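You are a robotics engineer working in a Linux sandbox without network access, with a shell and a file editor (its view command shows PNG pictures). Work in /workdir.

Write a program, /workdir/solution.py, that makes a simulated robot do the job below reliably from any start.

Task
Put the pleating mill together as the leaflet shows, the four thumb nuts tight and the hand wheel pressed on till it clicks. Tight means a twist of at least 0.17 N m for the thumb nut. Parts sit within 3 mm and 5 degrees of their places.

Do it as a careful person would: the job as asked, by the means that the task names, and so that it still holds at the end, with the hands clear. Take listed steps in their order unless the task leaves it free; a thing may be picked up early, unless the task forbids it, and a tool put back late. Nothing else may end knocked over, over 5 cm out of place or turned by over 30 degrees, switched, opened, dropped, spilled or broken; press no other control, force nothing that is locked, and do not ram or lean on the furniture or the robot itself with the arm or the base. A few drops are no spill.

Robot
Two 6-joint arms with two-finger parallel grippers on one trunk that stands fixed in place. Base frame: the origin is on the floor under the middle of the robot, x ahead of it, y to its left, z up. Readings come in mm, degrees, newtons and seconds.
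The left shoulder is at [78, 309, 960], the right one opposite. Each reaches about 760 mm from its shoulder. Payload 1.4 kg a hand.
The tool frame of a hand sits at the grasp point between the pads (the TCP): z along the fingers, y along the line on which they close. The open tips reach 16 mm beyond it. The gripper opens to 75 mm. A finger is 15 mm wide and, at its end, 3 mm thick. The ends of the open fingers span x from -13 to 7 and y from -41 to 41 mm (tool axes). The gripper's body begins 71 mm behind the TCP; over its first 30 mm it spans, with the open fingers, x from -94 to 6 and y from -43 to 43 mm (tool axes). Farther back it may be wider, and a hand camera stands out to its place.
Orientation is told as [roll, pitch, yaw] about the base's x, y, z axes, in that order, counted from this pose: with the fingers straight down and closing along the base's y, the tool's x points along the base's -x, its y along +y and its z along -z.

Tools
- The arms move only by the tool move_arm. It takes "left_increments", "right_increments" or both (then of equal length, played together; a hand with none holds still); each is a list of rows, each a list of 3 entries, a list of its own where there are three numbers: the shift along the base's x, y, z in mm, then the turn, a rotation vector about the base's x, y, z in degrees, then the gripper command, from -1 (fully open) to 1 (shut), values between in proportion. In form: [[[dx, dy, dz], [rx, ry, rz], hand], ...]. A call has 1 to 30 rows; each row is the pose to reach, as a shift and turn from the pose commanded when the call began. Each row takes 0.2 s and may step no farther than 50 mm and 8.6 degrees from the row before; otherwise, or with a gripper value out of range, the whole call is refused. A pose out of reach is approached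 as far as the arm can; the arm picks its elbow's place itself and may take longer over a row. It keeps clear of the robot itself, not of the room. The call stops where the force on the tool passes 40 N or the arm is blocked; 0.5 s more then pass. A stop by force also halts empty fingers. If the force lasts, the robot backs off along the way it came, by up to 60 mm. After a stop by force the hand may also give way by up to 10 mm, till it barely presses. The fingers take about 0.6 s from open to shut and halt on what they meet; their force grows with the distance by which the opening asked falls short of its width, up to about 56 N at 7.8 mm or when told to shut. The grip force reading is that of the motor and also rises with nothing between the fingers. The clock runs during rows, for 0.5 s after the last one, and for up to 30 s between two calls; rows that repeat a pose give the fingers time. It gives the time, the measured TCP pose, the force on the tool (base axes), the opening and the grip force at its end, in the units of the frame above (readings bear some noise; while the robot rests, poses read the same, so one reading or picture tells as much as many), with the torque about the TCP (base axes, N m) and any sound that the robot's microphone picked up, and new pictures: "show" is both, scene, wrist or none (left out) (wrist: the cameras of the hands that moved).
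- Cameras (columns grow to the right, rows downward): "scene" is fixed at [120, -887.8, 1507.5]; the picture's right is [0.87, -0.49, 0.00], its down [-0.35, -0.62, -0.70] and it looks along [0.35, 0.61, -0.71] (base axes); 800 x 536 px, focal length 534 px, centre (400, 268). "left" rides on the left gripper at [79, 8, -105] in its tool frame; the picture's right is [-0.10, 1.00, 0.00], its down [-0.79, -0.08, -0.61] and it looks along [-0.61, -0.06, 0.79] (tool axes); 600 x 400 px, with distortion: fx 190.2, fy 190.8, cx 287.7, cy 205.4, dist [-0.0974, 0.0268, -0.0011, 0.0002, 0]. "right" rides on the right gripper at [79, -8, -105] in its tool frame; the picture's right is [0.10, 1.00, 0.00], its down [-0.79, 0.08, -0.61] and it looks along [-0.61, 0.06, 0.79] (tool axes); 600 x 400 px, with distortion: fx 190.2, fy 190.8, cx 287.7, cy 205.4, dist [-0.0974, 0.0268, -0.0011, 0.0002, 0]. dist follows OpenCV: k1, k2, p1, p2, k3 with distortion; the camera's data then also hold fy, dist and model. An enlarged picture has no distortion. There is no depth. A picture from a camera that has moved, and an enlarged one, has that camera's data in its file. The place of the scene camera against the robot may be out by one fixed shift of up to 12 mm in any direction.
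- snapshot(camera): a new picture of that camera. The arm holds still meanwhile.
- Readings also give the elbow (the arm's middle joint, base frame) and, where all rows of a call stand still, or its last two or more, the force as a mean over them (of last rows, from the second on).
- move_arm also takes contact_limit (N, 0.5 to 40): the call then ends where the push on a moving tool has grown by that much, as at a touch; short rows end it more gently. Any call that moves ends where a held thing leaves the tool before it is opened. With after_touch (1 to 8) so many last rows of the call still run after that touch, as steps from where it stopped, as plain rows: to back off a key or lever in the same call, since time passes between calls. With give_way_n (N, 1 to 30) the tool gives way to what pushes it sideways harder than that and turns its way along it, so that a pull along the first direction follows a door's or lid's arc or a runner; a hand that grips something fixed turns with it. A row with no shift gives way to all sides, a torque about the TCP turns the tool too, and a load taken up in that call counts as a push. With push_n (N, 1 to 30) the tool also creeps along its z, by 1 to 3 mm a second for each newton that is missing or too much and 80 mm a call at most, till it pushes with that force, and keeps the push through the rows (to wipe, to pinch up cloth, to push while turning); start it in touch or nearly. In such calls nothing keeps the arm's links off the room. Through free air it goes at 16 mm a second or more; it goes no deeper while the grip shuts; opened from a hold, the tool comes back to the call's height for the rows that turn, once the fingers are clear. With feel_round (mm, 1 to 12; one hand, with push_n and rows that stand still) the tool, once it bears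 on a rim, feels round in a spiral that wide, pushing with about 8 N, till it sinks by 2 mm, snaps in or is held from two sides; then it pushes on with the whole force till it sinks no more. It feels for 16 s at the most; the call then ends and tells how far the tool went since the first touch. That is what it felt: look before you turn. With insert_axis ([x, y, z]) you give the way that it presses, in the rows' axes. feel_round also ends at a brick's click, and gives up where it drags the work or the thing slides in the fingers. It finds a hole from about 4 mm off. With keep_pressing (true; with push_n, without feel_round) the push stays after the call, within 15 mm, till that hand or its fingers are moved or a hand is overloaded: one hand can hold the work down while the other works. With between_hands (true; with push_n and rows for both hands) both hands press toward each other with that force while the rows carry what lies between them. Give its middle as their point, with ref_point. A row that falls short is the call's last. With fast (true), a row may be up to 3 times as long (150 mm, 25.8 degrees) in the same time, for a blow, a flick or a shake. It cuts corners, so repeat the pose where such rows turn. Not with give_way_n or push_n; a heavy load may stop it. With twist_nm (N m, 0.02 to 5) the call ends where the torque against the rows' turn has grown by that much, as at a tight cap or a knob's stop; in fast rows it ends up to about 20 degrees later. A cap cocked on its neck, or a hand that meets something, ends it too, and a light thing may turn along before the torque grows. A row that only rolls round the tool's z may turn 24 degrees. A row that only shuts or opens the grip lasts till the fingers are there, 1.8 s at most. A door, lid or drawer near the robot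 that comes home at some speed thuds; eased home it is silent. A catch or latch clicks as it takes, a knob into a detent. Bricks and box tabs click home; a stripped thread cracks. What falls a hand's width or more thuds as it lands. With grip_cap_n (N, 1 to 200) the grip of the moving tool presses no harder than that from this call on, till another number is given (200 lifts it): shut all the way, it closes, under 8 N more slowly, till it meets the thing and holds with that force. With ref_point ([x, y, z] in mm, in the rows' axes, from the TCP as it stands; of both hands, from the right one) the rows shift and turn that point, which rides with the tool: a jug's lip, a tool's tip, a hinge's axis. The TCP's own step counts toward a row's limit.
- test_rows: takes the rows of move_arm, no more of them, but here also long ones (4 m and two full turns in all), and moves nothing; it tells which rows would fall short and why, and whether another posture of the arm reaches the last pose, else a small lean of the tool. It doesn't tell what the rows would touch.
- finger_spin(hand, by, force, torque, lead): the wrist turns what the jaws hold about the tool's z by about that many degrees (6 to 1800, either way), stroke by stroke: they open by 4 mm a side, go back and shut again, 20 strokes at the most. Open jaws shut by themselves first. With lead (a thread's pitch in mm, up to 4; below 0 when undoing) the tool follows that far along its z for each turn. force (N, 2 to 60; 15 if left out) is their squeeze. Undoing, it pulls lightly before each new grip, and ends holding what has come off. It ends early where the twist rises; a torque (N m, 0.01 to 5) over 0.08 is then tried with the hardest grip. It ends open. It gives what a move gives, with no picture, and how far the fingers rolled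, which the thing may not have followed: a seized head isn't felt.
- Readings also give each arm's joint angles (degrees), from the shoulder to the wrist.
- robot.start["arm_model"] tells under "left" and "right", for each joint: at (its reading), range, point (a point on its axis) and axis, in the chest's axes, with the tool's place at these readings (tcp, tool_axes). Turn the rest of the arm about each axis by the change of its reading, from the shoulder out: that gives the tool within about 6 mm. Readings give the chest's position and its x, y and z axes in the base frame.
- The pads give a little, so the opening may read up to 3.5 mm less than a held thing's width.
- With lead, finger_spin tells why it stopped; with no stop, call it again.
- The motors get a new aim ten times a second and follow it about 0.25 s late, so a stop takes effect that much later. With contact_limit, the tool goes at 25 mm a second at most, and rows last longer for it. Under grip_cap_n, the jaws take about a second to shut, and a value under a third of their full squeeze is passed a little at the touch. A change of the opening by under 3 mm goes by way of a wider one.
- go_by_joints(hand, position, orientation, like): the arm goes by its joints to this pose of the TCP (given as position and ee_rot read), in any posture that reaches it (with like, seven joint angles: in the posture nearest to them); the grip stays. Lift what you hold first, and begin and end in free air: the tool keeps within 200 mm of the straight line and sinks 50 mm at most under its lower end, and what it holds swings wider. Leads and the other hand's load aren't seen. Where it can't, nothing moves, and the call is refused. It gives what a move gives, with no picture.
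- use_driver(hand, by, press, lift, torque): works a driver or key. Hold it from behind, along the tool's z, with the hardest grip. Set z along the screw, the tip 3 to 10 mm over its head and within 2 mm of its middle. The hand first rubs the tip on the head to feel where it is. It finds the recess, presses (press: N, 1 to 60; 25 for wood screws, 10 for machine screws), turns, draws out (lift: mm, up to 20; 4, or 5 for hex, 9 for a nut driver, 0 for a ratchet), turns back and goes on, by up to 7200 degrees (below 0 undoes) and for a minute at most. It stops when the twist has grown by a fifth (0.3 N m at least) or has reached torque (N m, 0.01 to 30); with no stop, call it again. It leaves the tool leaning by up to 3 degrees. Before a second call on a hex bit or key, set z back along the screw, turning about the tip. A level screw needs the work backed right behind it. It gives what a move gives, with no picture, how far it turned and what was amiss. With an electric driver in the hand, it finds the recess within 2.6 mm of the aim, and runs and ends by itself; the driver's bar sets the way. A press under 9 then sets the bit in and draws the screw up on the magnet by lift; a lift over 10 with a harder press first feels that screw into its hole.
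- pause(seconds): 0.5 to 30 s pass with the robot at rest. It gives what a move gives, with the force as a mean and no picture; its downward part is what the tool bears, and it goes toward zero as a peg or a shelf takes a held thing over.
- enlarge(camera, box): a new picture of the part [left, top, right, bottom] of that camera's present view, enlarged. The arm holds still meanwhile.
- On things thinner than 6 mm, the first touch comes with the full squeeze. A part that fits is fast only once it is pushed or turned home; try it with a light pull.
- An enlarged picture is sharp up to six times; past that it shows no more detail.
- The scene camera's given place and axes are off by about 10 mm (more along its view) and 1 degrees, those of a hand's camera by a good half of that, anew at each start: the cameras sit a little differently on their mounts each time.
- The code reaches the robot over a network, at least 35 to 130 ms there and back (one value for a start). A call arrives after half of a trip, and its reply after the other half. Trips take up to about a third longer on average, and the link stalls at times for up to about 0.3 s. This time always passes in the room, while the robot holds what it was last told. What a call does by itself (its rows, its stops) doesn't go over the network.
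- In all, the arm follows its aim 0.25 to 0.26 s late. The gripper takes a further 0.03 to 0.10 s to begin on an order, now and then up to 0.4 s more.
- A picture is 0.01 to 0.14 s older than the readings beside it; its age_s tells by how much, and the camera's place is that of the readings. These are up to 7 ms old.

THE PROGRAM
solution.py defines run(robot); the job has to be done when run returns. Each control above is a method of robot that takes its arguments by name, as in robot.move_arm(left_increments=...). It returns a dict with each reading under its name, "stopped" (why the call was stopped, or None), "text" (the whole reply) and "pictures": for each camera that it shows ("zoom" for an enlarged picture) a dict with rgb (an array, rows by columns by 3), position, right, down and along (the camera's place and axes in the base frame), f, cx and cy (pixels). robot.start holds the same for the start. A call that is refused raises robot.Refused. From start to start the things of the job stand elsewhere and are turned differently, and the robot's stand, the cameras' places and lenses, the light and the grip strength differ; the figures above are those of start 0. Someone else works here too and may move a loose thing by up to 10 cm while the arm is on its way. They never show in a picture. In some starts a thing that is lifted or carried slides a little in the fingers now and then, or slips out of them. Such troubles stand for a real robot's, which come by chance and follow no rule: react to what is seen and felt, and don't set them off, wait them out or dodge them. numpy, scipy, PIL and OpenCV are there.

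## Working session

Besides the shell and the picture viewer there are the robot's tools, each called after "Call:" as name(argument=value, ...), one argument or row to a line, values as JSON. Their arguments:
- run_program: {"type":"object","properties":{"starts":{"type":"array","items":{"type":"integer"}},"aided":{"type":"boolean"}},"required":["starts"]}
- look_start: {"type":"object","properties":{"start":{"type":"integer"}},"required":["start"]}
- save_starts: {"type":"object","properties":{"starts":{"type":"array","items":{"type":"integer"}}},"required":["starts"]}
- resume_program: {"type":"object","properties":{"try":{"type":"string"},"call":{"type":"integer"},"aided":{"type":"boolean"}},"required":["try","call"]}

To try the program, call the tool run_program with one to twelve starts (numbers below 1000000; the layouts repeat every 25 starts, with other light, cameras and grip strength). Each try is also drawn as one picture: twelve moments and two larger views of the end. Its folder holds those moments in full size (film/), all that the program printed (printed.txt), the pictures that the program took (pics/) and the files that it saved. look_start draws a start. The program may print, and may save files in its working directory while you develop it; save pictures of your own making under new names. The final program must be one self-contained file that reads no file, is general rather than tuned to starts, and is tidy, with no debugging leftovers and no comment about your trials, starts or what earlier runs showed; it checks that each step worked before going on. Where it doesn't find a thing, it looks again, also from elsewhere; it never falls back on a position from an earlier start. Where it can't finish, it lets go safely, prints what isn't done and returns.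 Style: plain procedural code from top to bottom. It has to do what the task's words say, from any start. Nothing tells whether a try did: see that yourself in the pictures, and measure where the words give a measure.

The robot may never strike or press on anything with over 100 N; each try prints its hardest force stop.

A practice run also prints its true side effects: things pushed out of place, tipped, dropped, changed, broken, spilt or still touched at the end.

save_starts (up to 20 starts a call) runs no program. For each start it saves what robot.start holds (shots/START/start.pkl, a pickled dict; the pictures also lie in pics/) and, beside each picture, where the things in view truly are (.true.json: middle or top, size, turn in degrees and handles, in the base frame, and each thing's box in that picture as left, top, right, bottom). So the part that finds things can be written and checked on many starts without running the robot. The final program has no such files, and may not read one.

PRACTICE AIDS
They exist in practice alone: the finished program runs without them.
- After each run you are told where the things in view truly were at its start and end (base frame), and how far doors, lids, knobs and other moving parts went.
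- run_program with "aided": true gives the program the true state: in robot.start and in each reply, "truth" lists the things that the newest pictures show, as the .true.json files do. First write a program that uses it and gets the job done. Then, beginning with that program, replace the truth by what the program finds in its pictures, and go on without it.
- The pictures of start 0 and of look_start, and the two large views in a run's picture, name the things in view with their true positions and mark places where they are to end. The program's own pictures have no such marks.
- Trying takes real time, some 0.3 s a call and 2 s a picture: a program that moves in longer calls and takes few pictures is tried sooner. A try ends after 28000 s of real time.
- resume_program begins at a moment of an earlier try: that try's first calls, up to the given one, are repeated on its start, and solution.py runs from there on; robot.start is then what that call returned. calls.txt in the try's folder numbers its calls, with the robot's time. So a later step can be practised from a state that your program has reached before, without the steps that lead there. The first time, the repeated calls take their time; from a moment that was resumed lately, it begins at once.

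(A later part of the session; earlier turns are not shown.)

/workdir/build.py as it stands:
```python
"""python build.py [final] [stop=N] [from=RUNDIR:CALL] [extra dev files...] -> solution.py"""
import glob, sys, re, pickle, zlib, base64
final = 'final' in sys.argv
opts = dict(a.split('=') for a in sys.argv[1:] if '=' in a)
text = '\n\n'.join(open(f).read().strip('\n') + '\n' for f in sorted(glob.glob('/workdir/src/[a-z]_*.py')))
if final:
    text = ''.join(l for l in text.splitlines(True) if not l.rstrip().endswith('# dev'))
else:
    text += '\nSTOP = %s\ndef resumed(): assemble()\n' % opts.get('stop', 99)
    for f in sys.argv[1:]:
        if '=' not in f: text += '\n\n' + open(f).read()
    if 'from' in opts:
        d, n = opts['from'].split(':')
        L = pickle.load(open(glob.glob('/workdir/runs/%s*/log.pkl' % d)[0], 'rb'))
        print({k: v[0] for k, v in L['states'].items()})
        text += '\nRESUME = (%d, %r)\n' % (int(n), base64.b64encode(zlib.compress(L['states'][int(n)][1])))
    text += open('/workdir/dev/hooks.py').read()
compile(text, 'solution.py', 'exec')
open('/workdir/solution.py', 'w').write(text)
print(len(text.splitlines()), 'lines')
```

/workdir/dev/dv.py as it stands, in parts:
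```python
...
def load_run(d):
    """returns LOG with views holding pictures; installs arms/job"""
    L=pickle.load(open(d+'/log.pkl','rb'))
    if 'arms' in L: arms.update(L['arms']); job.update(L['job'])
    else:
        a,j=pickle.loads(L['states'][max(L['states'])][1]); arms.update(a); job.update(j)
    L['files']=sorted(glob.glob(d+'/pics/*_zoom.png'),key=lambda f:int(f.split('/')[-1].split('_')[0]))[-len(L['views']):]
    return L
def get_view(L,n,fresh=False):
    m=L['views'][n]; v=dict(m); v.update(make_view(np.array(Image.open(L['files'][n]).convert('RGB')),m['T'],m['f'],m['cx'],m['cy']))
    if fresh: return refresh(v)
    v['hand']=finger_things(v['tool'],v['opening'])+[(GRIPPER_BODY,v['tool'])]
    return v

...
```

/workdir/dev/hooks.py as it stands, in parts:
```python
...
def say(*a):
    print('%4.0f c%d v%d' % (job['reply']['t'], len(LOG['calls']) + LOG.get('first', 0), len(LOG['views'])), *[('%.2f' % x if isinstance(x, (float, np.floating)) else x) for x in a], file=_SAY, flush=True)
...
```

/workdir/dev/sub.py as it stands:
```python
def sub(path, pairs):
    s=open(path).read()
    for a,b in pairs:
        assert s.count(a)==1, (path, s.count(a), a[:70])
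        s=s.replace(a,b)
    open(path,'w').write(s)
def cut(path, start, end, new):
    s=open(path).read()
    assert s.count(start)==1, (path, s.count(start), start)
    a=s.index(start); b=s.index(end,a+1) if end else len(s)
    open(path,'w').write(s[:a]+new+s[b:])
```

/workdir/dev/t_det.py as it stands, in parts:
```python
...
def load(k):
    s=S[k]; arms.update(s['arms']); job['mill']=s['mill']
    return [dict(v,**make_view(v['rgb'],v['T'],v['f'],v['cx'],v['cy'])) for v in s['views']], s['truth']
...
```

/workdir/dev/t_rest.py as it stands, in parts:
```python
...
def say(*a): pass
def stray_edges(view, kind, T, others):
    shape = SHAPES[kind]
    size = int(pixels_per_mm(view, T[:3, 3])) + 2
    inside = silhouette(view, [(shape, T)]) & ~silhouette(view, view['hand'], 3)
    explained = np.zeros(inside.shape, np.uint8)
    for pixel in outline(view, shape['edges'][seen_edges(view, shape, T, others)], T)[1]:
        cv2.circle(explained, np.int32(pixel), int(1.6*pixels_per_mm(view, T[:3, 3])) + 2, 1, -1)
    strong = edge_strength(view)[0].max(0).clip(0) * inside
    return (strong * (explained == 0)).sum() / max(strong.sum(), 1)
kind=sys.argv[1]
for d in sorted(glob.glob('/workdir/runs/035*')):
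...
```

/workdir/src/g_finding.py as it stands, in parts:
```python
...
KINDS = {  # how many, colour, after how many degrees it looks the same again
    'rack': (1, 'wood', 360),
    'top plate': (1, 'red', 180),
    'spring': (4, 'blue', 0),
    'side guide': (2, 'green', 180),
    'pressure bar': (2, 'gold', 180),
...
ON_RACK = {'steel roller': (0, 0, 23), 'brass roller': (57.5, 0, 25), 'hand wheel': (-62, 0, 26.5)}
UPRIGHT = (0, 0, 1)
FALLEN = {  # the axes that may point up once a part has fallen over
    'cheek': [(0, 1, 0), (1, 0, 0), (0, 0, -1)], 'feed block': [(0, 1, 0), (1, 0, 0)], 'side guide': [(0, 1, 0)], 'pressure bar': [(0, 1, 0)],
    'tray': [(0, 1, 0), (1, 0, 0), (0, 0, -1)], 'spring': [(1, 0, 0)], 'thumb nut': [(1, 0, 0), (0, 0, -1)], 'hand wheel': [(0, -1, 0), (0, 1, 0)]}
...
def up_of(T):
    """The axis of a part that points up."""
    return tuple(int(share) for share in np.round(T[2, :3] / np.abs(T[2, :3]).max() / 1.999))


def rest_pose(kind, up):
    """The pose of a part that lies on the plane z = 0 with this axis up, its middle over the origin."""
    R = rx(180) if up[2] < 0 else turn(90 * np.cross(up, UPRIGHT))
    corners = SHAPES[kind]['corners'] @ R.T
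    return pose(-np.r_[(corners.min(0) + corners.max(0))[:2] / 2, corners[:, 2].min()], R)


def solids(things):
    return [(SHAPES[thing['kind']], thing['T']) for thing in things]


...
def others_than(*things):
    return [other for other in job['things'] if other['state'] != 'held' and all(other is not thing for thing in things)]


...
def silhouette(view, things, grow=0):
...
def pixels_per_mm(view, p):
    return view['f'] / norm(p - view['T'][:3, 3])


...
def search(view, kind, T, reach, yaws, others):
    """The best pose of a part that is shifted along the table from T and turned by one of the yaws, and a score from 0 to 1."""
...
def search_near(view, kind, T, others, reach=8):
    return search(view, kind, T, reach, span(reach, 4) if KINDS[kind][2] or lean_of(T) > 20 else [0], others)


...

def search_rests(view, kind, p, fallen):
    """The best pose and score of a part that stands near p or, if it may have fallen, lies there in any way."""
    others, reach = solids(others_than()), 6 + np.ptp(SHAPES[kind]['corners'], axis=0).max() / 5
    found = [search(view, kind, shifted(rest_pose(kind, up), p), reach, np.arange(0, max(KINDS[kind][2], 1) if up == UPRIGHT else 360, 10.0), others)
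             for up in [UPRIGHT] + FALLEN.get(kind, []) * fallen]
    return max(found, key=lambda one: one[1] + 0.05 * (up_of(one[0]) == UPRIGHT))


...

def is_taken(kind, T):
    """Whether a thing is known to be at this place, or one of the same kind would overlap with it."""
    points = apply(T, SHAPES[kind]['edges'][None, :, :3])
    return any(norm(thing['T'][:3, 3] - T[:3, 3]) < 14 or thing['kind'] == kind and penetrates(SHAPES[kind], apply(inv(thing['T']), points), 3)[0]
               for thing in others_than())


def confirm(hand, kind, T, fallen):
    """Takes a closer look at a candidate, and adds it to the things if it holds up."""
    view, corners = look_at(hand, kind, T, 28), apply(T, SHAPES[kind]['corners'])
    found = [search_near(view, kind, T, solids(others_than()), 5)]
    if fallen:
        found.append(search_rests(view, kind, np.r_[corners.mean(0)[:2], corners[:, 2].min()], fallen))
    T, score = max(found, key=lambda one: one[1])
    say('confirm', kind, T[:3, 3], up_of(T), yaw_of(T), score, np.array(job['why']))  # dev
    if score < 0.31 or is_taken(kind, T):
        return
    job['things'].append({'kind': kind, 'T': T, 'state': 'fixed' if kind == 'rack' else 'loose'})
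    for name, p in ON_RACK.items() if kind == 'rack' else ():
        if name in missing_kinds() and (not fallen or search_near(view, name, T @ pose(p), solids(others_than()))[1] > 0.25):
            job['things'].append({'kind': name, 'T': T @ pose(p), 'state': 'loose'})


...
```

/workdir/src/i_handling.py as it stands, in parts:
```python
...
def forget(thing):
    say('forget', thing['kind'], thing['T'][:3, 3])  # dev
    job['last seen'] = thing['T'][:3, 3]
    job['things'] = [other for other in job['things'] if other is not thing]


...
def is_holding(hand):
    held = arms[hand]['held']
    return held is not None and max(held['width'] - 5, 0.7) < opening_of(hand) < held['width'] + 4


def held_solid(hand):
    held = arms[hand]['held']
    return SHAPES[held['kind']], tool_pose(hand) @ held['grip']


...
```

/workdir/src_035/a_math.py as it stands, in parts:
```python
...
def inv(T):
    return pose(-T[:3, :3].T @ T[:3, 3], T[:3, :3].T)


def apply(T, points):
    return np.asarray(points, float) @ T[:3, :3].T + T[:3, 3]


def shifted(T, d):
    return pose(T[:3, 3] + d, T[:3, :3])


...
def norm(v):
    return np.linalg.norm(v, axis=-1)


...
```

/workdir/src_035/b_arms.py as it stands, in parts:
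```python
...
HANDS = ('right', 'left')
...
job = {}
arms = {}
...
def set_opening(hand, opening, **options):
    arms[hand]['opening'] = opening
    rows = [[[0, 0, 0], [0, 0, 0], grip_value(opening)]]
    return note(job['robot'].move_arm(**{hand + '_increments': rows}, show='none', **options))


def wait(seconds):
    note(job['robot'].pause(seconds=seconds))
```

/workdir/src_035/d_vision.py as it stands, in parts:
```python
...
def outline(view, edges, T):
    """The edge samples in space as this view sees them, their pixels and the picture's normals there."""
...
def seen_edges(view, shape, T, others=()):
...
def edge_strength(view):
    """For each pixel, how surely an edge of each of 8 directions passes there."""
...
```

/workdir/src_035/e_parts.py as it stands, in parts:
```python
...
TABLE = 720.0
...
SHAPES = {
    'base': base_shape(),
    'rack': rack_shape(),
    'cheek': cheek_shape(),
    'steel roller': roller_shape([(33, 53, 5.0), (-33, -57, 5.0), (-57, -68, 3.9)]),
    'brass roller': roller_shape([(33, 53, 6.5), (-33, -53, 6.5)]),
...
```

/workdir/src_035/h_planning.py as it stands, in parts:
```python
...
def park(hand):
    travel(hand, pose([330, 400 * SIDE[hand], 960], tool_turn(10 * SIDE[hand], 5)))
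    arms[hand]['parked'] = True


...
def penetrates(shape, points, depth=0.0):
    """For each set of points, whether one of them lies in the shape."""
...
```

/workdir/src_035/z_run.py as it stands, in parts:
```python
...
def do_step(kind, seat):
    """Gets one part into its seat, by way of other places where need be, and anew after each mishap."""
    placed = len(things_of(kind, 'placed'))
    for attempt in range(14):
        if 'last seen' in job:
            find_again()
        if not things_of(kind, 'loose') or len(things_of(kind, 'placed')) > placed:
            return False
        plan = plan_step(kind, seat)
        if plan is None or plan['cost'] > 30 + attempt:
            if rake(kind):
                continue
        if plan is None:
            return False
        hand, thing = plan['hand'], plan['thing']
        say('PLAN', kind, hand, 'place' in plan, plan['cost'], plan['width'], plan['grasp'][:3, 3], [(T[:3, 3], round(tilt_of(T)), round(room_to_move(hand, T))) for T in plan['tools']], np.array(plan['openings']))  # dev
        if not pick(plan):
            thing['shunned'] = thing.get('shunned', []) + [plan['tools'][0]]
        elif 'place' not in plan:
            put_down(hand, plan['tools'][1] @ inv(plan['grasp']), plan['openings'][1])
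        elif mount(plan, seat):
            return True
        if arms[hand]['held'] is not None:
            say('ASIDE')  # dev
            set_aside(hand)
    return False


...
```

View /workdir/pics/m.png

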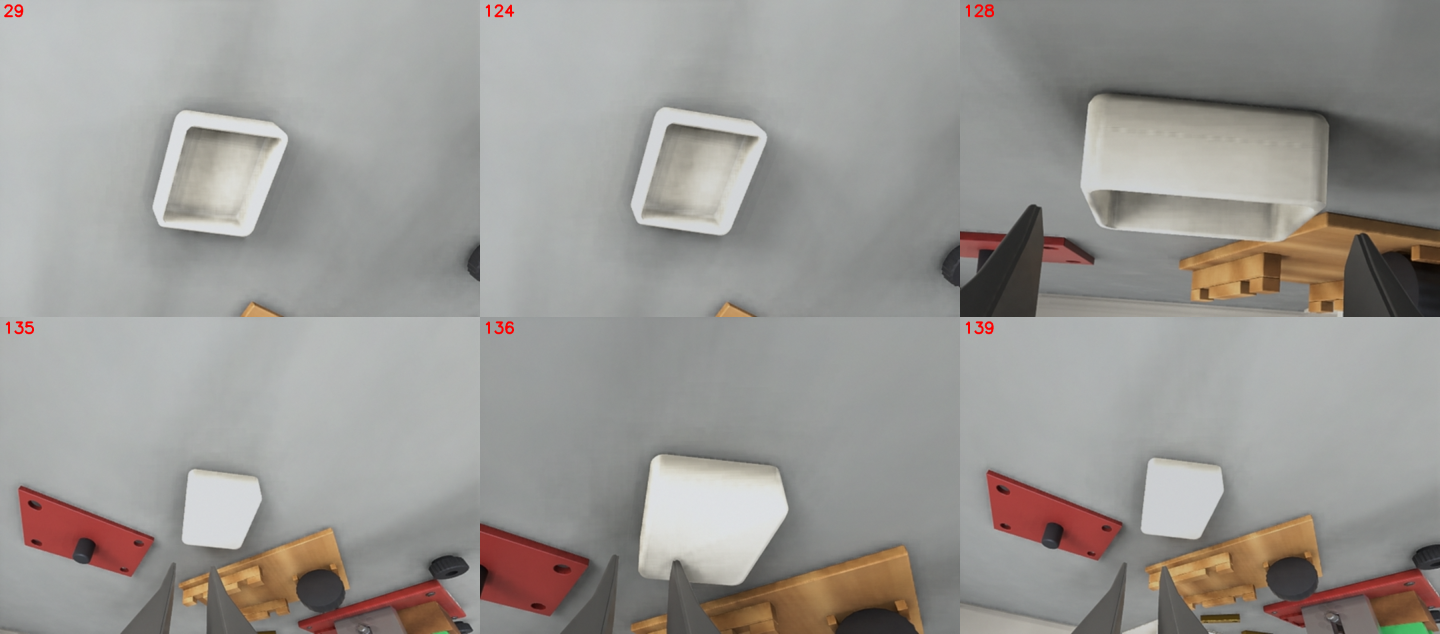

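```bash
cd /workdir; python - <<'EOF'
s=open('dev/t_rest.py').read()
a=s.index('def stray_edges'); b=s.index('kind=sys.argv[1]')
s=s[:a]+'''def stray_edges(view, kind, T, others):
    shape, scale = SHAPES[kind], pixels_per_mm(view, T[:3, 3])
    plain = np.uint8(silhouette(view, [(shape, T)]) & ~silhouette(view, view['hand'], 3))
    area = plain.sum()
    plain = cv2.erode(plain, np.ones((2 * int(2 * scale) + 3,) * 2))
    for pixel in outline(view, shape['edges'][seen_edges(view, shape, T, others)], T)[1]:
        cv2.circle(plain, np.int32(pixel), int(1.8 * scale) + 2, 0, -1)
    return (edge_strength(view)[0].max(0).clip(0) * plain).sum() / (12*np.sqrt(max(area, 1)))
'''+s[b:]
open('dev/t_rest.py','w').write(s)
EOF
python dev/t_rest.py tray; for k in 'thumb nut' cheek spring; do echo $k; python dev/t_rest.py "$k" | awk 'NR%4==0'; done
```

```text
start225 31 ['0.46/0.93', '0.39/1.21', '0.27/0.92', '0.45/1.52']
start236 20 ['0.55/1.09', '0.05/1.14', '0.14/1.40', '0.57/1.69']
start236 134 ['0.59/0.79', '0.19/1.13', '0.26/1.36', '0.62/1.29']
start236 135 ['0.44/0.69', '0.22/1.93', '0.20/1.70', '0.42/0.99']
_start51 39 ['0.42/0.71', '0.15/1.00', '0.14/0.84', '0.45/1.16']
_start51 140 ['0.49/1.10', '0.31/1.75', '0.16/1.13', '0.66/1.60']
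_start51 142 ['0.49/0.87', '0.42/1.27', '0.14/0.92', '0.51/1.28']
_start53 39 ['0.41/0.76', '0.12/0.89', '0.20/0.77', '0.44/1.05']
_start53 40 ['0.41/0.76', '0.11/0.89', '0.19/0.81', '0.43/1.04']
_start53 75 ['0.41/0.78', '0.13/0.95', '0.19/0.87', '0.46/0.99']
_start56 25 ['0.40/1.00', '0.34/1.35', '0.15/0.82', '0.36/1.37']
_start56 129 ['0.45/0.93', '0.17/0.92', '0.18/1.18', '0.47/1.22']
_start56 130 ['0.35/0.84', '0.09/1.06', '0.10/1.16', '0.45/1.09']
_start57 29 ['0.49/0.56', '0.14/0.67', '0.24/0.64', '0.64/1.08']
_start57 120 ['0.34/0.79', '0.16/1.04', '0.19/0.88', '0.48/1.29']
_start57 124 ['0.48/0.56', '0.14/0.64', '0.15/0.55', '0.64/1.06']
_start57 125 ['0.40/0.48', '0.12/1.07', '0.18/0.92', '0.53/0.58']
_start57 126 ['0.36/0.32', '0.09/1.21', '0.19/1.26', '0.54/0.41']
_start57 127 ['0.41/0.49', '0.24/0.90', '0.20/0.87', '0.50/0.63']
_start57 128 ['0.23/0.41', '0.17/0.83', '0.16/1.45', '0.55/0.45']
_start57 131 ['0.14/0.31', '0.61/0.05', '0.51/0.07', '0.27/0.44']
_start57 132 ['0.13/0.40', '0.47/0.32', '0.37/0.32', '0.20/0.49']
_start57 135 ['0.41/0.07', '0.29/0.15', '0.28/0.14', '0.55/0.07']
_start57 136 ['0.36/0.23', '0.17/0.29', '0.18/0.25', '0.51/0.25']
_start57 137 ['0.39/0.08', '0.13/0.15', '0.20/0.14', '0.53/0.06']
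_start57 138 ['0.36/0.21', '0.09/0.29', '0.18/0.21', '0.50/0.24']
_start57 139 ['0.41/0.07', '0.36/0.25', '0.28/0.13', '0.55/0.07']
_start57 140 ['0.36/0.24', '0.19/0.31', '0.20/0.30', '0.50/0.25']
_start58 25 ['0.34/0.90', '0.25/1.19', '0.16/0.55', '0.36/1.31']
_start58 123 ['0.46/0.86', '0.16/1.05', '0.13/0.90', '0.48/1.26']
_start58 124 ['0.41/0.80', '0.07/1.16', '0.10/1.22', '0.43/1.09']
_start60 24 ['0.47/0.83', '0.16/0.76', '0.14/1.10', '0.51/1.41']
_start60 134 ['0.32/0.83', '0.20/1.27', '0.08/1.27', '0.39/1.14']
_start60 135 ['0.30/0.69', '0.06/1.69', '0.11/1.72', '0.36/0.94']
thumb nut
start236 21 ['0.47/0.06', '0.22/0.42', '0.25/0.20']
_start51 30 ['0.64/0.13', '0.28/0.50', '0.29/0.26']
_start53 30 ['0.50/0.07', '0.21/0.36', '0.27/0.12']
_start57 30 ['0.42/0.10', '0.34/0.40', '0.31/0.16']
_start58 22 ['0.48/0.04', '0.13/0.39', '0.24/0.08']
_start60 36 ['0.55/0.09', '0.20/0.39', '0.26/0.12']
cheek
start236 22 ['0.43/0.17', '0.12/1.32', '0.12/0.86', '0.41/0.42']
_start51 24 ['0.18/1.30', '0.14/1.48', '0.16/0.37', '0.19/1.15']
_start53 26 ['0.09/0.96', '0.13/1.72', '0.10/1.74', '0.09/0.79']
_start57 23 ['0.51/0.31', '0.09/0.82', '0.10/1.14', '0.48/0.41']
_start58 34 ['0.13/0.87', '0.03/1.43', '0.08/1.90', '0.14/0.86']
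_start60 29 ['0.11/1.03', '0.13/0.55', '0.07/0.62', '0.07/0.85']
spring
start236 18 ['0.63/0.94', '0.40/0.76']
_start51 38 ['0.51/0.83', '0.38/1.00']
_start53 50 ['0.52/0.68', '0.42/0.87']
_start57 32 ['0.45/0.11', '0.20/0.85']
_start58 19 ['0.69/0.55', '0.53/0.53']
_start60 42 ['0.46/0.15', '0.20/0.99']
```

```bash
cd /workdir; cat > /tmp/e.py <<'EOF'
exec(open('dev/sub.py').read())
sub('src/g_finding.py', [
('''def search_rests(view, kind, p, fallen):
    """The best pose and score of a part that stands near p or, if it may have fallen, lies there in any way."""
    others, reach = solids(others_than()), 6 + np.ptp(SHAPES[kind]['corners'], axis=0).max() / 5
    found = [search(view, kind, shifted(rest_pose(kind, up), p), reach, np.arange(0, max(KINDS[kind][2], 1) if up == UPRIGHT else 360, 10.0), others)
             for up in [UPRIGHT] + FALLEN.get(kind, []) * fallen]
    return max(found, key=lambda one: one[1] + 0.05 * (up_of(one[0]) == UPRIGHT))
''','''def stray_edges(view, shape, T):
    """How much of an edge the picture shows within a part's outline where the part has none."""
    scale, plain = pixels_per_mm(view, T[:3, 3]), np.uint8(silhouette(view, [(shape, T)]) & ~silhouette(view, view['hand'], 3))
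    size, plain = np.sqrt(plain.sum() + 1), cv2.erode(plain, np.ones((2 * int(2 * scale) + 3,) * 2))
    for pixel in outline(view, shape['edges'][seen_edges(view, shape, T)], T)[1]:
        cv2.circle(plain, np.int32(pixel), int(1.8 * scale) + 2, 0, -1)
    return np.sum(edge_strength(view)[0].max(0).clip(0) * plain) / size


def search_rests(view, kind, p, fallen, found=()):
    """The best pose and score of a part that stands near p or, if it may have fallen, lies there in any way."""
    shape, others = SHAPES[kind], solids(others_than())
    for up in [UPRIGHT] + FALLEN.get(kind, []) * fallen:
        yaws = np.arange(0, max(KINDS[kind][2], 1) if up == UPRIGHT else 360, 10.0)
        found += (search(view, kind, shifted(rest_pose(kind, up), p), 6 + np.ptp(shape['corners'], axis=0).max() / 5, yaws, others),)
    if not fallen:
        return found[0]
    return max(found, key=lambda one: one[1] * np.exp(0.12 * (up_of(one[0]) == UPRIGHT) - 0.1 * stray_edges(view, shape, one[0])))
'''),
('''    found = [search_near(view, kind, T, solids(others_than()), 5)]
    if fallen:
        found.append(search_rests(view, kind, np.r_[corners.mean(0)[:2], corners[:, 2].min()], fallen))
    T, score = max(found, key=lambda one: one[1])
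''','''    T, score = search_near(view, kind, T, solids(others_than()), 5)
    if fallen:
        T, score = search_rests(view, kind, np.r_[corners.mean(0)[:2], corners[:, 2].min()], fallen, ((T, score),))
'''),
('''def is_taken(kind, T):
    """Whether a thing is known to be at this place, or one of the same kind would overlap with it."""
    points = apply(T, SHAPES[kind]['edges'][None, :, :3])
    return any(norm(thing['T'][:3, 3] - T[:3, 3]) < 14 or thing['kind'] == kind and penetrates(SHAPES[kind], apply(inv(thing['T']), points), 3)[0]
               for thing in others_than())
''','''def reaches_into(thing, other):
    return penetrates(SHAPES[other['kind']], apply(inv(other['T']) @ thing['T'], SHAPES[thing['kind']]['edges'][None, :, :3]), 3)[0]


def is_taken(kind, T):
    """Whether a part at this place would overlap with a thing that is known; only what lies on the rack sinks into it."""
    part = {'kind': kind, 'T': T}
    return any(norm(thing['T'][:3, 3] - T[:3, 3]) < 14 or reaches_into(part, thing) or reaches_into(thing, part) for thing in others_than()
               if not any({kind, thing['kind']} == {'rack', name} for name in ON_RACK))
'''),
])
sub('src/z_run.py', [
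('''            thing['shunned'] = thing.get('shunned', []) + [plan['tools'][0]]
''','''            thing['shunned'] = thing.get('shunned', []) + [plan['tools'][0]]
            if len(thing['shunned']) > 3 and thing['state'] == 'loose':
                forget(thing)
'''),
])
EOF
python /tmp/e.py; cat > dev/x_drop.py <<'EOF'
# harness: lets a carried part go in mid-air, to practise finding it again
_travel, _follow = travel, follow
DROP = {'rng': None, 'armed': False, 'done': set()}
def travel(hand, goal, opening=None):
    if DROP['rng'] is None:
        DROP['rng'] = np.random.default_rng(int(abs(job['reply']['left_joint angles'][0] * 1e3) + job['reply']['t'] * 1e3) % 99991)
        DROP['steps'] = set(DROP['rng'].choice(20, DROP_COUNT, replace=False))
        say('DROPS AT', sorted(int(k) for k in DROP['steps']))
    held = arms[hand]['held']
    other = HANDS[hand == 'right']
    if not arms[other].get('parked', True):
        park(other)
    DROP['armed'] = held is not None and job.get('done') in DROP['steps'] - DROP['done'] and is_holding(hand)
    return _travel(hand, goal, opening)
def follow(hand, path, opening=None, **k):
    if not DROP['armed']:
        return _follow(hand, path, opening, **k)
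    DROP['armed'] = False; DROP['done'].add(job['done'])
    n = max(1, int(len(path) * DROP['rng'].uniform(0.05, 0.8)))
    was = arms[hand]['opening']
    _follow(hand, path[:n], was, **k)
    say('DROP', arms[hand]['held']['kind'], held_solid(hand)[1][:3, 3])
    set_opening(hand, min(arms[hand]['held']['width'] + 9, 75)); wait(0.5); set_opening(hand, was)
    return 'the held thing left the tool'
DROP_COUNT = 5
EOF
python build.py dev/x_drop.py
```

```text
2432 lines
```

```bash
cd /workdir; cat > /tmp/t.py <<'EOF'
exec(open('/workdir/dev/dv.py').read())
def say(*a): pass
bad=0;n=0
for d in sorted(glob.glob('/workdir/runs/03[345]*')):
    L=pickle.load(open(d+'/log.pkl','rb'))
    if not L['states']: continue
    a,j=pickle.loads(L['states'][min(L['states'])][1]); allthings=j['things']
    for t in allthings[1:]:
        job['things']=[o for o in allthings if o is not t]; n+=1
        if is_taken(t['kind'],t['T']): print(d,t['kind'],t['T'][:3,3]); bad+=1
print(bad,n)
L=load_run('/workdir/runs/035_start57')
for n in (29,120,124,125,127,131,135,136,139):
    v=get_view(L,n-1); T=[f for f in v['fits'] if f[0]=='tray'][0][1]; c=apply(T,SHAPES['tray']['corners']); p=np.r_[c.mean(0)[:2],TABLE]
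    job['things']=[t for t in v['things'] if t['kind']!='tray']
    T,s=search_rests(v,'tray',p,True); print(n,up_of(T),round(s,2))
EOF
python /tmp/t.py
```

```text
/workdir/runs/033_start100 cheek [ 557.   -138.78  731.  ]
/workdir/runs/033_start100 cheek [ 556.2  -224.77  731.  ]
/workdir/runs/033_start100 feed block [ 512.6  -181.36  731.  ]
/workdir/runs/033_start100 side guide [ 512.82 -158.36  767.  ]
/workdir/runs/033_start100 side guide [ 512.39 -204.36  767.  ]
/workdir/runs/033_start111 cheek [556.27 -88.43 731.  ]
/workdir/runs/033_start111 cheek [ 555.66 -174.43  731.  ]
/workdir/runs/033_start111 feed block [ 511.97 -131.12  731.  ]
/workdir/runs/033_start111 side guide [ 512.13 -108.12  767.  ]
/workdir/runs/033_start111 side guide [ 511.81 -154.12  767.  ]
/workdir/runs/033_start125 cheek [ 556.94 -138.32  731.  ]
/workdir/runs/033_start125 cheek [ 556.23 -224.32  731.  ]
/workdir/runs/033_start125 feed block [ 512.59 -180.95  731.  ]
/workdir/runs/033_start125 side guide [ 512.78 -157.95  767.  ]
/workdir/runs/033_start125 side guide [ 512.4  -203.95  767.  ]
/workdir/runs/033_start136 cheek [555.66 -87.54 731.  ]
/workdir/runs/033_start136 cheek [ 555.24 -173.54  731.  ]
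/workdir/runs/033_start136 feed block [ 511.45 -130.32  731.  ]
/workdir/runs/033_start136 side guide [ 511.56 -107.32  767.  ]
/workdir/runs/033_start136 side guide [ 511.34 -153.32  767.  ]
/workdir/runs/033_start50 pressure bar [ 569.75 -382.39  720.28]
/workdir/runs/033_start50 rack [ 497.39 -346.66  721.  ]
/workdir/runs/033_start50 cheek [ 556.86 -138.84  731.  ]
/workdir/runs/033_start50 cheek [ 555.93 -224.83  731.  ]
/workdir/runs/033_start50 feed block [ 512.4  -181.36  731.  ]
/workdir/runs/033_start50 side guide [ 512.65 -158.36  767.  ]
/workdir/runs/033_start50 side guide [ 512.15 -204.36  767.  ]
/workdir/runs/033_start61 cheek [555.18 -88.13 731.  ]
/workdir/runs/033_start61 cheek [ 554.81 -174.13  731.  ]
/workdir/runs/033_start61 feed block [ 510.99 -130.94  731.  ]
/workdir/runs/033_start61 side guide [ 511.09 -107.94  767.  ]
/workdir/runs/033_start61 side guide [ 510.89 -153.94  767.  ]
/workdir/runs/033_start75 cheek [ 556.6  -138.72  731.  ]
/workdir/runs/033_start75 cheek [ 555.88 -224.72  731.  ]
/workdir/runs/033_start75 feed block [ 512.24 -181.35  731.  ]
/workdir/runs/033_start75 side guide [ 512.43 -158.35  767.  ]
/workdir/runs/033_start75 side guide [ 512.05 -204.35  767.  ]
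/workdir/runs/033_start86 cheek [555.66 -88.15 731.  ]
/workdir/runs/033_start86 cheek [ 555.05 -174.14  731.  ]
/workdir/runs/033_start86 feed block [ 511.36 -130.83  731.  ]
/workdir/runs/033_start86 side guide [ 511.52 -107.83  767.  ]
/workdir/runs/033_start86 side guide [ 511.19 -153.83  767.  ]
/workdir/runs/034_start150 cheek [ 557.1  -138.47  731.  ]
/workdir/runs/034_start150 cheek [ 556.39 -224.47  731.  ]
/workdir/runs/034_start150 feed block [ 512.75 -181.1   731.  ]
/workdir/runs/034_start150 side guide [ 512.94 -158.1   767.  ]
/workdir/runs/034_start150 side guide [ 512.55 -204.1   767.  ]
/workdir/runs/034_start161 cheek [555.7  -87.57 731.  ]
/workdir/runs/034_start161 cheek [ 555.38 -173.57  731.  ]
/workdir/runs/034_start161 feed block [ 511.54 -130.4   731.  ]
/workdir/runs/034_start161 side guide [ 511.63 -107.4   767.  ]
/workdir/runs/034_start161 side guide [ 511.45 -153.4   767.  ]
/workdir/runs/034_start175 cheek [ 557.47 -138.3   731.  ]
/workdir/runs/034_start175 cheek [ 556.91 -224.3   731.  ]
/workdir/runs/034_start175 feed block [ 513.19 -181.01  731.  ]
/workdir/runs/034_start175 side guide [ 513.34 -158.01  767.  ]
/workdir/runs/034_start175 side guide [ 513.04 -204.01  767.  ]
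/workdir/runs/034_start186 cheek [556.53 -88.26 731.  ]
/workdir/runs/034_start186 cheek [ 555.82 -174.26  731.  ]
/workdir/runs/034_start186 feed block [ 512.18 -130.9   731.  ]
/workdir/runs/034_start186 side guide [ 512.37 -107.9   767.  ]
/workdir/runs/034_start186 side guide [ 511.98 -153.9   767.  ]
/workdir/runs/034_start200 cheek [ 556.68 -138.33  731.  ]
/workdir/runs/034_start200 cheek [ 556.02 -224.33  731.  ]
/workdir/runs/034_start200 feed block [ 512.35 -180.99  731.  ]
/workdir/runs/034_start200 side guide [ 512.53 -157.99  767.  ]
/workdir/runs/034_start200 side guide [ 512.18 -203.99  767.  ]
/workdir/runs/034_start211 cheek [556.03 -87.41 731.  ]
/workdir/runs/034_start211 cheek [ 555.56 -173.41  731.  ]
/workdir/runs/034_start211 feed block [ 511.8  -130.17  731.  ]
/workdir/runs/034_start211 side guide [ 511.93 -107.17  767.  ]
/workdir/runs/034_start211 side guide [ 511.67 -153.17  767.  ]
/workdir/runs/034_start78 cheek [508.19 -37.6  731.  ]
/workdir/runs/034_start78 cheek [ 507.82 -123.6   731.  ]
/workdir/runs/034_start78 feed block [464.01 -80.41 731.  ]
/workdir/runs/034_start78 side guide [464.1  -57.41 767.  ]
/workdir/runs/034_start78 side guide [ 463.91 -103.41  767.  ]
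/workdir/runs/034_start79 cheek [507.11  62.85 731.  ]
/workdir/runs/034_start79 cheek [506.92 -23.15 731.  ]
/workdir/runs/034_start79 feed block [463.01  19.95 731.  ]
/workdir/runs/034_start79 side guide [463.07  42.95 767.  ]
/workdir/runs/034_start79 side guide [462.96  -3.05 767.  ]
82 615
29 (0, 0, 1) 0.49
120 (0, 0, 1) 0.34
124 (0, 0, 1) 0.48
125 (0, 0, -1) 0.53
127 (0, 0, 1) 0.41
131 (0, 1, 0) 0.61
135 (0, 0, -1) 0.55
136 (0, 0, -1) 0.51
139 (0, 0, -1) 0.55
```

Call:
run_program(
  starts=[250,257,260,251,252,254,255,259],
)

```text
start 250: the program ran to its end; ended at 525 s after 304 calls; force stops 0; side effects: none; picture: runs/036_start250/film.png
truly, at the start (base frame, mm): steel roller middle [501.0, -353.0, 743.0], turned -16.0 degrees; brass roller middle [557.0, -366.0, 745.0], turned -21.0 degrees; slotted cheek middle [637.0, -11.0, 749.0], turned -7.0 degrees; pressure bar middle [405.0, 146.0, 726.0], turned -106.0 degrees; side guide middle [538.0, 26.0, 728.0], turned 81.0 degrees; slotted cheek middle [667.0, -287.0, 749.0], turned -125.0 degrees; pressure bar middle [534.0, 195.0, 726.0], turned 101.0 degrees; side guide middle [496.0, -46.0, 728.0], turned 127.0 degrees; feed block middle [630.0, 142.0, 738.0], turned 72.0 degrees; catch tray middle [523.0, -493.0, 731.0], turned 77.0 degrees; top plate middle [452.0, -626.0, 732.0], turned -73.0 degrees; die spring middle [386.0, 17.0, 730.0], turned -152.0 degrees; die spring middle [403.0, 99.0, 730.0], turned -146.0 degrees; die spring middle [427.0, -217.0, 730.0], turned 162.0 degrees; die spring middle [453.0, 198.0, 730.0], turned 54.0 degrees; hand wheel middle [445.0, -323.0, 747.0], turned 91.0 degrees
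truly, at the end (base frame, mm): steel roller middle [522.0, -297.0, 756.0], turned -89.0 degrees; brass roller middle [557.0, -366.0, 745.0], turned -25.0 degrees; slotted cheek middle [555.0, -223.0, 761.0], turned -90.0 degrees; pressure bar middle [405.0, 146.0, 726.0], turned -106.0 degrees; side guide middle [538.0, 26.0, 728.0], turned 81.0 degrees; slotted cheek middle [555.0, -137.0, 761.0], turned -90.0 degrees; pressure bar middle [534.0, 195.0, 726.0], turned 101.0 degrees; side guide middle [496.0, -46.0, 728.0], turned 127.0 degrees; feed block middle [630.0, 142.0, 738.0], turned 72.0 degrees; catch tray middle [523.0, -493.0, 731.0], turned 77.0 degrees; top plate middle [452.0, -626.0, 732.0], turned -73.0 degrees; die spring middle [386.0, 17.0, 730.0], turned -152.0 degrees; die spring middle [403.0, 99.0, 730.0], turned -146.0 degrees; die spring middle [427.0, -217.0, 730.0], turned 162.0 degrees; die spring middle [453.0, 198.0, 730.0], turned 54.0 degrees; hand wheel middle [445.0, -323.0, 747.0], turned 49.0 degrees
Not done: steel roller, brass roller, feed block, side guide, side guide, tray, pressure bar, pressure bar, spring, spring, spring, spring, top plate, thumb nut, thumb nut, thumb nut, thumb nut, hand wheel
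wall 766 cpu 156 views 130

start 257: the program ran to its end; ended at 610 s after 228 calls; force stops 0; side effects: none; picture: runs/036_start257/film.png
truly, at the start (base frame, mm): steel roller middle [552.0, -288.0, 743.0], turned -12.0 degrees; brass roller middle [608.0, -298.0, 745.0], turned -17.0 degrees; slotted cheek middle [605.0, -54.0, 749.0], turned -9.0 degrees; pressure bar middle [692.0, 8.0, 726.0], turned -156.0 degrees; side guide middle [362.0, 163.0, 728.0], turned -15.0 degrees; slotted cheek middle [457.0, 212.0, 749.0], turned -153.0 degrees; pressure bar middle [672.0, -146.0, 726.0], turned -125.0 degrees; side guide middle [656.0, 173.0, 728.0], turned -105.0 degrees; feed block middle [627.0, 280.0, 738.0], turned 32.0 degrees; catch tray middle [381.0, -361.0, 731.0], turned 89.0 degrees; top plate middle [600.0, -473.0, 732.0], turned 96.0 degrees; die spring middle [400.0, 234.0, 730.0], turned 161.0 degrees; die spring middle [344.0, -187.0, 730.0], turned -9.0 degrees; die spring middle [513.0, 107.0, 730.0], turned -133.0 degrees; die spring middle [571.0, 156.0, 730.0], turned 100.0 degrees; hand wheel middle [494.0, -262.0, 747.0], turned 94.0 degrees
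truly, at the end (base frame, mm): steel roller middle [552.0, -288.0, 743.0], turned -12.0 degrees; brass roller middle [608.0, -298.0, 745.0], turned -17.0 degrees; slotted cheek middle [504.0, -38.0, 761.0], turned -90.0 degrees; pressure bar middle [692.0, 8.0, 726.0], turned -156.0 degrees; side guide middle [359.0, 164.0, 728.0], turned -10.0 degrees; slotted cheek middle [407.0, 194.0, 729.0], turned -173.0 degrees; pressure bar middle [672.0, -146.0, 726.0], turned -125.0 degrees; side guide middle [656.0, 173.0, 728.0], turned -105.0 degrees; feed block middle [627.0, 280.0, 738.0], turned 32.0 degrees; catch tray middle [381.0, -361.0, 731.0], turned 89.0 degrees; top plate middle [600.0, -473.0, 732.0], turned 96.0 degrees; die spring middle [400.0, 234.0, 730.0], turned 161.0 degrees; die spring middle [344.0, -187.0, 730.0], turned -9.0 degrees; die spring middle [513.0, 107.0, 730.0], turned -133.0 degrees; die spring middle [571.0, 156.0, 730.0], turned 100.0 degrees; hand wheel middle [494.0, -262.0, 747.0], turned 94.0 degrees
Not done: cheek, steel roller, brass roller, feed block, side guide, side guide, tray, pressure bar, pressure bar, spring, spring, spring, spring, top plate, thumb nut, thumb nut, thumb nut, thumb nut, hand wheel
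wall 1000 cpu 373 views 114

start 260: the program ran to its end; ended at 1643 s after 1021 calls; force stops 0; side effects: none; picture: runs/036_start260/film.png
truly, at the start (base frame, mm): steel roller middle [449.0, -244.0, 743.0], turned 7.0 degrees; brass roller middle [506.0, -234.0, 745.0], turned 2.0 degrees; slotted cheek middle [403.0, 16.0, 749.0], turned -71.0 degrees; pressure bar middle [663.0, 86.0, 726.0], turned 177.0 degrees; side guide middle [453.0, 110.0, 728.0], turned -164.0 degrees; slotted cheek middle [380.0, 146.0, 749.0], turned 167.0 degrees; pressure bar middle [465.0, 284.0, 726.0], turned -59.0 degrees; side guide middle [432.0, 215.0, 728.0], turned 145.0 degrees; feed block middle [664.0, 174.0, 738.0], turned -104.0 degrees; catch tray middle [673.0, -155.0, 731.0], turned 5.0 degrees; top plate middle [542.0, -418.0, 732.0], turned 110.0 degrees; die spring middle [542.0, 106.0, 730.0], turned -64.0 degrees; die spring middle [566.0, 183.0, 730.0], turned -19.0 degrees; die spring middle [378.0, -127.0, 730.0], turned 169.0 degrees; die spring middle [353.0, 72.0, 730.0], turned 123.0 degrees; hand wheel middle [386.0, -239.0, 747.0], turned 114.0 degrees
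truly, at the end (base frame, mm): steel roller middle [505.0, -87.0, 756.0], turned 0.0 degrees; brass roller middle [505.0, -79.0, 782.0], turned -179.0 degrees; slotted cheek middle [505.0, -37.0, 761.0], turned -90.0 degrees; pressure bar middle [504.0, -124.0, 795.0], turned -90.0 degrees; side guide middle [461.0, -103.0, 776.0], turned -90.0 degrees; slotted cheek middle [505.0, -123.0, 761.0], turned 91.0 degrees; pressure bar middle [505.0, -37.0, 795.0], turned -90.0 degrees; side guide middle [461.0, -57.0, 776.0], turned 90.0 degrees; feed block middle [461.0, -80.0, 750.0], turned -90.0 degrees; catch tray middle [552.0, -80.0, 743.0], turned 89.0 degrees; top plate middle [504.0, -81.0, 834.0], turned 90.0 degrees; die spring middle [479.0, -37.0, 811.0], turned -14.0 degrees; die spring middle [479.0, -123.0, 811.0], turned 17.0 degrees; die spring middle [531.0, -37.0, 811.0], turned -172.0 degrees; die spring middle [531.0, -124.0, 811.0], turned 132.0 degrees; hand wheel middle [386.0, -241.0, 747.0], turned 2.0 degrees
Not done: thumb nut, hand wheel
wall 2035 cpu 177 views 331

start 251: the program ran to its end; ended at 1079 s after 708 calls; force stops 0; side effects: none; picture: runs/036_start251/film.png
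truly, at the start (base frame, mm): steel roller middle [614.0, -340.0, 743.0], turned 14.0 degrees; brass roller middle [669.0, -325.0, 745.0], turned 9.0 degrees; slotted cheek middle [578.0, 142.0, 749.0], turned -101.0 degrees; pressure bar middle [653.0, -207.0, 726.0], turned -144.0 degrees; side guide middle [477.0, -11.0, 728.0], turned -95.0 degrees; slotted cheek middle [370.0, -134.0, 749.0], turned 102.0 degrees; pressure bar middle [552.0, -43.0, 726.0], turned 108.0 degrees; side guide middle [435.0, 48.0, 728.0], turned 134.0 degrees; feed block middle [657.0, 24.0, 738.0], turned -115.0 degrees; catch tray middle [535.0, -470.0, 731.0], turned -92.0 degrees; top plate middle [447.0, -583.0, 732.0], turned -103.0 degrees; die spring middle [532.0, 62.0, 730.0], turned -128.0 degrees; die spring middle [497.0, 224.0, 730.0], turned -172.0 degrees; die spring middle [341.0, -240.0, 730.0], turned -82.0 degrees; die spring middle [332.0, -77.0, 730.0], turned 60.0 degrees; hand wheel middle [550.0, -342.0, 747.0], turned 120.0 degrees
truly, at the end (base frame, mm): steel roller middle [506.0, -186.0, 756.0], turned 0.0 degrees; brass roller middle [505.0, -179.0, 782.0], turned 0.0 degrees; slotted cheek middle [505.0, -223.0, 761.0], turned 90.0 degrees; pressure bar middle [506.0, -223.0, 795.0], turned -90.0 degrees; side guide middle [461.0, -203.0, 776.0], turned -89.0 degrees; slotted cheek middle [505.0, -137.0, 761.0], turned 90.0 degrees; pressure bar middle [505.0, -137.0, 795.0], turned 90.0 degrees; side guide middle [461.0, -158.0, 776.0], turned 90.0 degrees; feed block middle [461.0, -180.0, 750.0], turned -90.0 degrees; catch tray middle [552.0, -180.0, 743.0], turned 89.0 degrees; top plate middle [447.0, -583.0, 732.0], turned -103.0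 degrees; die spring middle [531.0, -223.0, 811.0], turned -173.0 degrees; die spring middle [479.0, -138.0, 811.0], turned -153.0 degrees; die spring middle [531.0, -137.0, 811.0], turned -153.0 degrees; die spring middle [446.0, -182.0, 778.0], turned 59.0 degrees; hand wheel middle [555.0, -344.0, 747.0], turned 9.0 degrees
Not done: spring, top plate, thumb nut, thumb nut, thumb nut, thumb nut, hand wheel
wall 1396 cpu 148 views 256

start 252: the program ran to its end; ended at 1764 s after 1075 calls; force stops 0; side effects: none; picture: runs/036_start252/film.png
truly, at the start (base frame, mm): steel roller middle [556.0, -385.0, 743.0], turned 9.0 degrees; brass roller middle [612.0, -373.0, 745.0], turned 4.0 degrees; slotted cheek middle [357.0, -249.0, 749.0], turned -86.0 degrees; pressure bar middle [346.0, -162.0, 726.0], turned 47.0 degrees; side guide middle [626.0, -6.0, 728.0], turned 20.0 degrees; slotted cheek middle [393.0, -62.0, 749.0], turned 60.0 degrees; pressure bar middle [703.0, -88.0, 726.0], turned 16.0 degrees; side guide middle [477.0, 208.0, 728.0], turned -123.0 degrees; feed block middle [479.0, 35.0, 738.0], turned -139.0 degrees; catch tray middle [602.0, -589.0, 731.0], turned 78.0 degrees; top plate middle [410.0, -562.0, 732.0], turned -28.0 degrees; die spring middle [455.0, -36.0, 730.0], turned 98.0 degrees; die spring middle [527.0, 102.0, 730.0], turned 115.0 degrees; die spring middle [382.0, 5.0, 730.0], turned 175.0 degrees; die spring middle [340.0, 88.0, 730.0], turned -164.0 degrees; hand wheel middle [493.0, -382.0, 747.0], turned 115.0 degrees
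truly, at the end (base frame, mm): steel roller middle [504.0, -188.0, 756.0], turned 0.0 degrees; brass roller middle [504.0, -180.0, 782.0], turned 0.0 degrees; slotted cheek middle [504.0, -223.0, 761.0], turned -90.0 degrees; pressure bar middle [504.0, -137.0, 795.0], turned 90.0 degrees; side guide middle [461.0, -203.0, 776.0], turned 90.0 degrees; slotted cheek middle [504.0, -137.0, 761.0], turned 90.0 degrees; pressure bar middle [505.0, -224.0, 795.0], turned -90.0 degrees; side guide middle [460.0, -157.0, 776.0], turned 90.0 degrees; feed block middle [461.0, -180.0, 750.0], turned 90.0 degrees; catch tray middle [552.0, -181.0, 743.0], turned -90.0 degrees; top plate middle [410.0, -562.0, 732.0], turned -28.0 degrees; die spring middle [531.0, -224.0, 811.0], turned -132.0 degrees; die spring middle [479.0, -137.0, 811.0], turned 153.0 degrees; die spring middle [531.0, -137.0, 811.0], turned -2.0 degrees; die spring middle [382.0, -84.0, 727.0], turned 109.0 degrees; hand wheel middle [492.0, -382.0, 747.0], turned -177.0 degrees
Not done: spring, top plate, thumb nut, thumb nut, thumb nut, thumb nut, hand wheel
wall 2173 cpu 230 views 354

start 254: the program ran to its end; ended at 470 s after 292 calls; force stops 0; side effects: none; picture: runs/036_start254/film.png
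truly, at the start (base frame, mm): steel roller middle [559.0, -219.0, 743.0], turned 6.0 degrees; brass roller middle [616.0, -211.0, 745.0], turned 1.0 degrees; slotted cheek middle [430.0, 259.0, 749.0], turned -82.0 degrees; pressure bar middle [433.0, 182.0, 726.0], turned 129.0 degrees; side guide middle [487.0, 322.0, 728.0], turned -118.0 degrees; slotted cheek middle [360.0, 14.0, 749.0], turned 106.0 degrees; pressure bar middle [610.0, 137.0, 726.0], turned 160.0 degrees; side guide middle [536.0, 205.0, 728.0], turned 15.0 degrees; feed block middle [596.0, 384.0, 738.0], turned 58.0 degrees; catch tray middle [644.0, -71.0, 731.0], turned 102.0 degrees; top plate middle [397.0, -276.0, 732.0], turned -177.0 degrees; die spring middle [436.0, 413.0, 730.0], turned -149.0 degrees; die spring middle [473.0, -93.0, 730.0], turned 159.0 degrees; die spring middle [708.0, 136.0, 730.0], turned -22.0 degrees; die spring middle [603.0, 205.0, 730.0], turned 70.0 degrees; hand wheel middle [496.0, -212.0, 747.0], turned 112.0 degrees
truly, at the end (base frame, mm): steel roller middle [505.0, 11.0, 756.0], turned 180.0 degrees; brass roller middle [505.0, 23.0, 792.0], turned 142.0 degrees; slotted cheek middle [505.0, -24.0, 761.0], turned -90.0 degrees; pressure bar middle [433.0, 182.0, 726.0], turned 129.0 degrees; side guide middle [487.0, 322.0, 728.0], turned -118.0 degrees; slotted cheek middle [506.0, 63.0, 761.0], turned 90.0 degrees; pressure bar middle [610.0, 137.0, 726.0], turned 160.0 degrees; side guide middle [536.0, 205.0, 728.0], turned 15.0 degrees; feed block middle [596.0, 384.0, 738.0], turned 58.0 degrees; catch tray middle [644.0, -71.0, 731.0], turned 102.0 degrees; top plate middle [397.0, -276.0, 732.0], turned -177.0 degrees; die spring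 middle [436.0, 413.0, 730.0], turned -149.0 degrees; die spring middle [473.0, -93.0, 730.0], turned 159.0 degrees; die spring middle [708.0, 136.0, 730.0], turned -22.0 degrees; die spring middle [603.0, 205.0, 730.0], turned 70.0 degrees; hand wheel middle [496.0, -212.0, 747.0], turned 1.0 degrees
Not done: brass roller, feed block, side guide, side guide, tray, pressure bar, pressure bar, spring, spring, spring, spring, top plate, thumb nut, thumb nut, thumb nut, thumb nut, hand wheel
wall 680 cpu 125 views 122

start 255: the program ran to its end; ended at 2069 s after 1191 calls; force stops 0; side effects: none; picture: runs/036_start255/film.png
truly, at the start (base frame, mm): steel roller middle [547.0, -386.0, 743.0], turned -14.0 degrees; brass roller middle [603.0, -398.0, 745.0], turned -19.0 degrees; slotted cheek middle [666.0, -57.0, 749.0], turned -180.0 degrees; pressure bar middle [556.0, 7.0, 726.0], turned -1.0 degrees; side guide middle [416.0, 218.0, 728.0], turned 173.0 degrees; slotted cheek middle [614.0, 68.0, 749.0], turned 91.0 degrees; pressure bar middle [499.0, 143.0, 726.0], turned -38.0 degrees; side guide middle [515.0, 249.0, 728.0], turned -26.0 degrees; feed block middle [597.0, 181.0, 738.0], turned -24.0 degrees; catch tray middle [551.0, -547.0, 731.0], turned 85.0 degrees; top plate middle [373.0, -540.0, 732.0], turned -97.0 degrees; die spring middle [459.0, -15.0, 730.0], turned -176.0 degrees; die spring middle [481.0, -260.0, 730.0], turned 101.0 degrees; die spring middle [354.0, 160.0, 730.0], turned -179.0 degrees; die spring middle [399.0, 60.0, 730.0], turned -59.0 degrees; hand wheel middle [490.0, -358.0, 747.0], turned 92.0 degrees
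truly, at the end (base frame, mm): steel roller middle [505.0, -137.0, 756.0], turned 1.0 degrees; brass roller middle [505.0, -130.0, 782.0], turned -180.0 degrees; slotted cheek middle [505.0, -87.0, 761.0], turned 90.0 degrees; pressure bar middle [504.0, -87.0, 795.0], turned 90.0 degrees; side guide middle [461.0, -153.0, 776.0], turned 90.0 degrees; slotted cheek middle [506.0, -173.0, 761.0], turned -90.0 degrees; pressure bar middle [505.0, -174.0, 795.0], turned -90.0 degrees; side guide middle [461.0, -107.0, 776.0], turned -90.0 degrees; feed block middle [461.0, -130.0, 750.0], turned -90.0 degrees; catch tray middle [553.0, -130.0, 743.0], turned -91.0 degrees; top plate middle [373.0, -540.0, 732.0], turned -97.0 degrees; die spring middle [531.0, -174.0, 811.0], turned -175.0 degrees; die spring middle [531.0, -87.0, 811.0], turned 60.0 degrees; die spring middle [371.0, -52.0, 727.0], turned 99.0 degrees; die spring middle [434.0, -269.0, 727.0], turned -5.0 degrees; hand wheel middle [490.0, -358.0, 747.0], turned -19.0 degrees
Not done: spring, spring, top plate, thumb nut, thumb nut, thumb nut, thumb nut, hand wheel
wall 2538 cpu 321 views 417

start 259: the program ran to its end; ended at 2180 s after 1252 calls; force stops 0; side effects: mil nut3 on the floor; picture: runs/036_start259/film.png
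truly, at the start (base frame, mm): steel roller middle [528.0, -317.0, 743.0], turned 21.0 degrees; brass roller middle [581.0, -294.0, 745.0], turned 16.0 degrees; slotted cheek middle [398.0, 153.0, 749.0], turned -169.0 degrees; pressure bar middle [489.0, 141.0, 726.0], turned -157.0 degrees; side guide middle [661.0, 40.0, 728.0], turned 66.0 degrees; slotted cheek middle [687.0, -149.0, 749.0], turned -111.0 degrees; pressure bar middle [539.0, 342.0, 726.0], turned -97.0 degrees; side guide middle [545.0, 226.0, 728.0], turned -96.0 degrees; feed block middle [671.0, 187.0, 738.0], turned -1.0 degrees; catch tray middle [400.0, -495.0, 731.0], turned -158.0 degrees; top plate middle [353.0, -325.0, 732.0], turned 100.0 degrees; die spring middle [440.0, 291.0, 730.0], turned -154.0 degrees; die spring middle [340.0, 59.0, 730.0], turned 118.0 degrees; die spring middle [648.0, -25.0, 730.0], turned 39.0 degrees; die spring middle [405.0, 289.0, 730.0], turned -113.0 degrees; hand wheel middle [465.0, -327.0, 747.0], turned 127.0 degrees
truly, at the end (base frame, mm): steel roller middle [506.0, -87.0, 756.0], turned 36.0 degrees; brass roller middle [506.0, -79.0, 782.0], turned 0.0 degrees; slotted cheek middle [506.0, -37.0, 761.0], turned 90.0 degrees; pressure bar middle [505.0, -123.0, 795.0], turned 90.0 degrees; side guide middle [461.0, -103.0, 776.0], turned 90.0 degrees; slotted cheek middle [506.0, -123.0, 761.0], turned -90.0 degrees; pressure bar middle [505.0, -37.0, 795.0], turned -90.0 degrees; side guide middle [461.0, -57.0, 776.0], turned -90.0 degrees; feed block middle [461.0, -80.0, 750.0], turned -90.0 degrees; catch tray middle [552.0, -80.0, 743.0], turned -91.0 degrees; top plate middle [505.0, -80.0, 834.0], turned 90.0 degrees;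 die spring middle [479.0, -37.0, 811.0], turned -115.0 degrees; die spring middle [531.0, -37.0, 811.0], turned 178.0 degrees; die spring middle [479.0, -123.0, 811.0], turned -71.0 degrees; die spring middle [531.0, -123.0, 811.0], turned 148.0 degrees; hand wheel middle [466.0, -328.0, 747.0], turned -165.0 degrees
Not done: thumb nut, hand wheel
wall 2681 cpu 311 views 370
```

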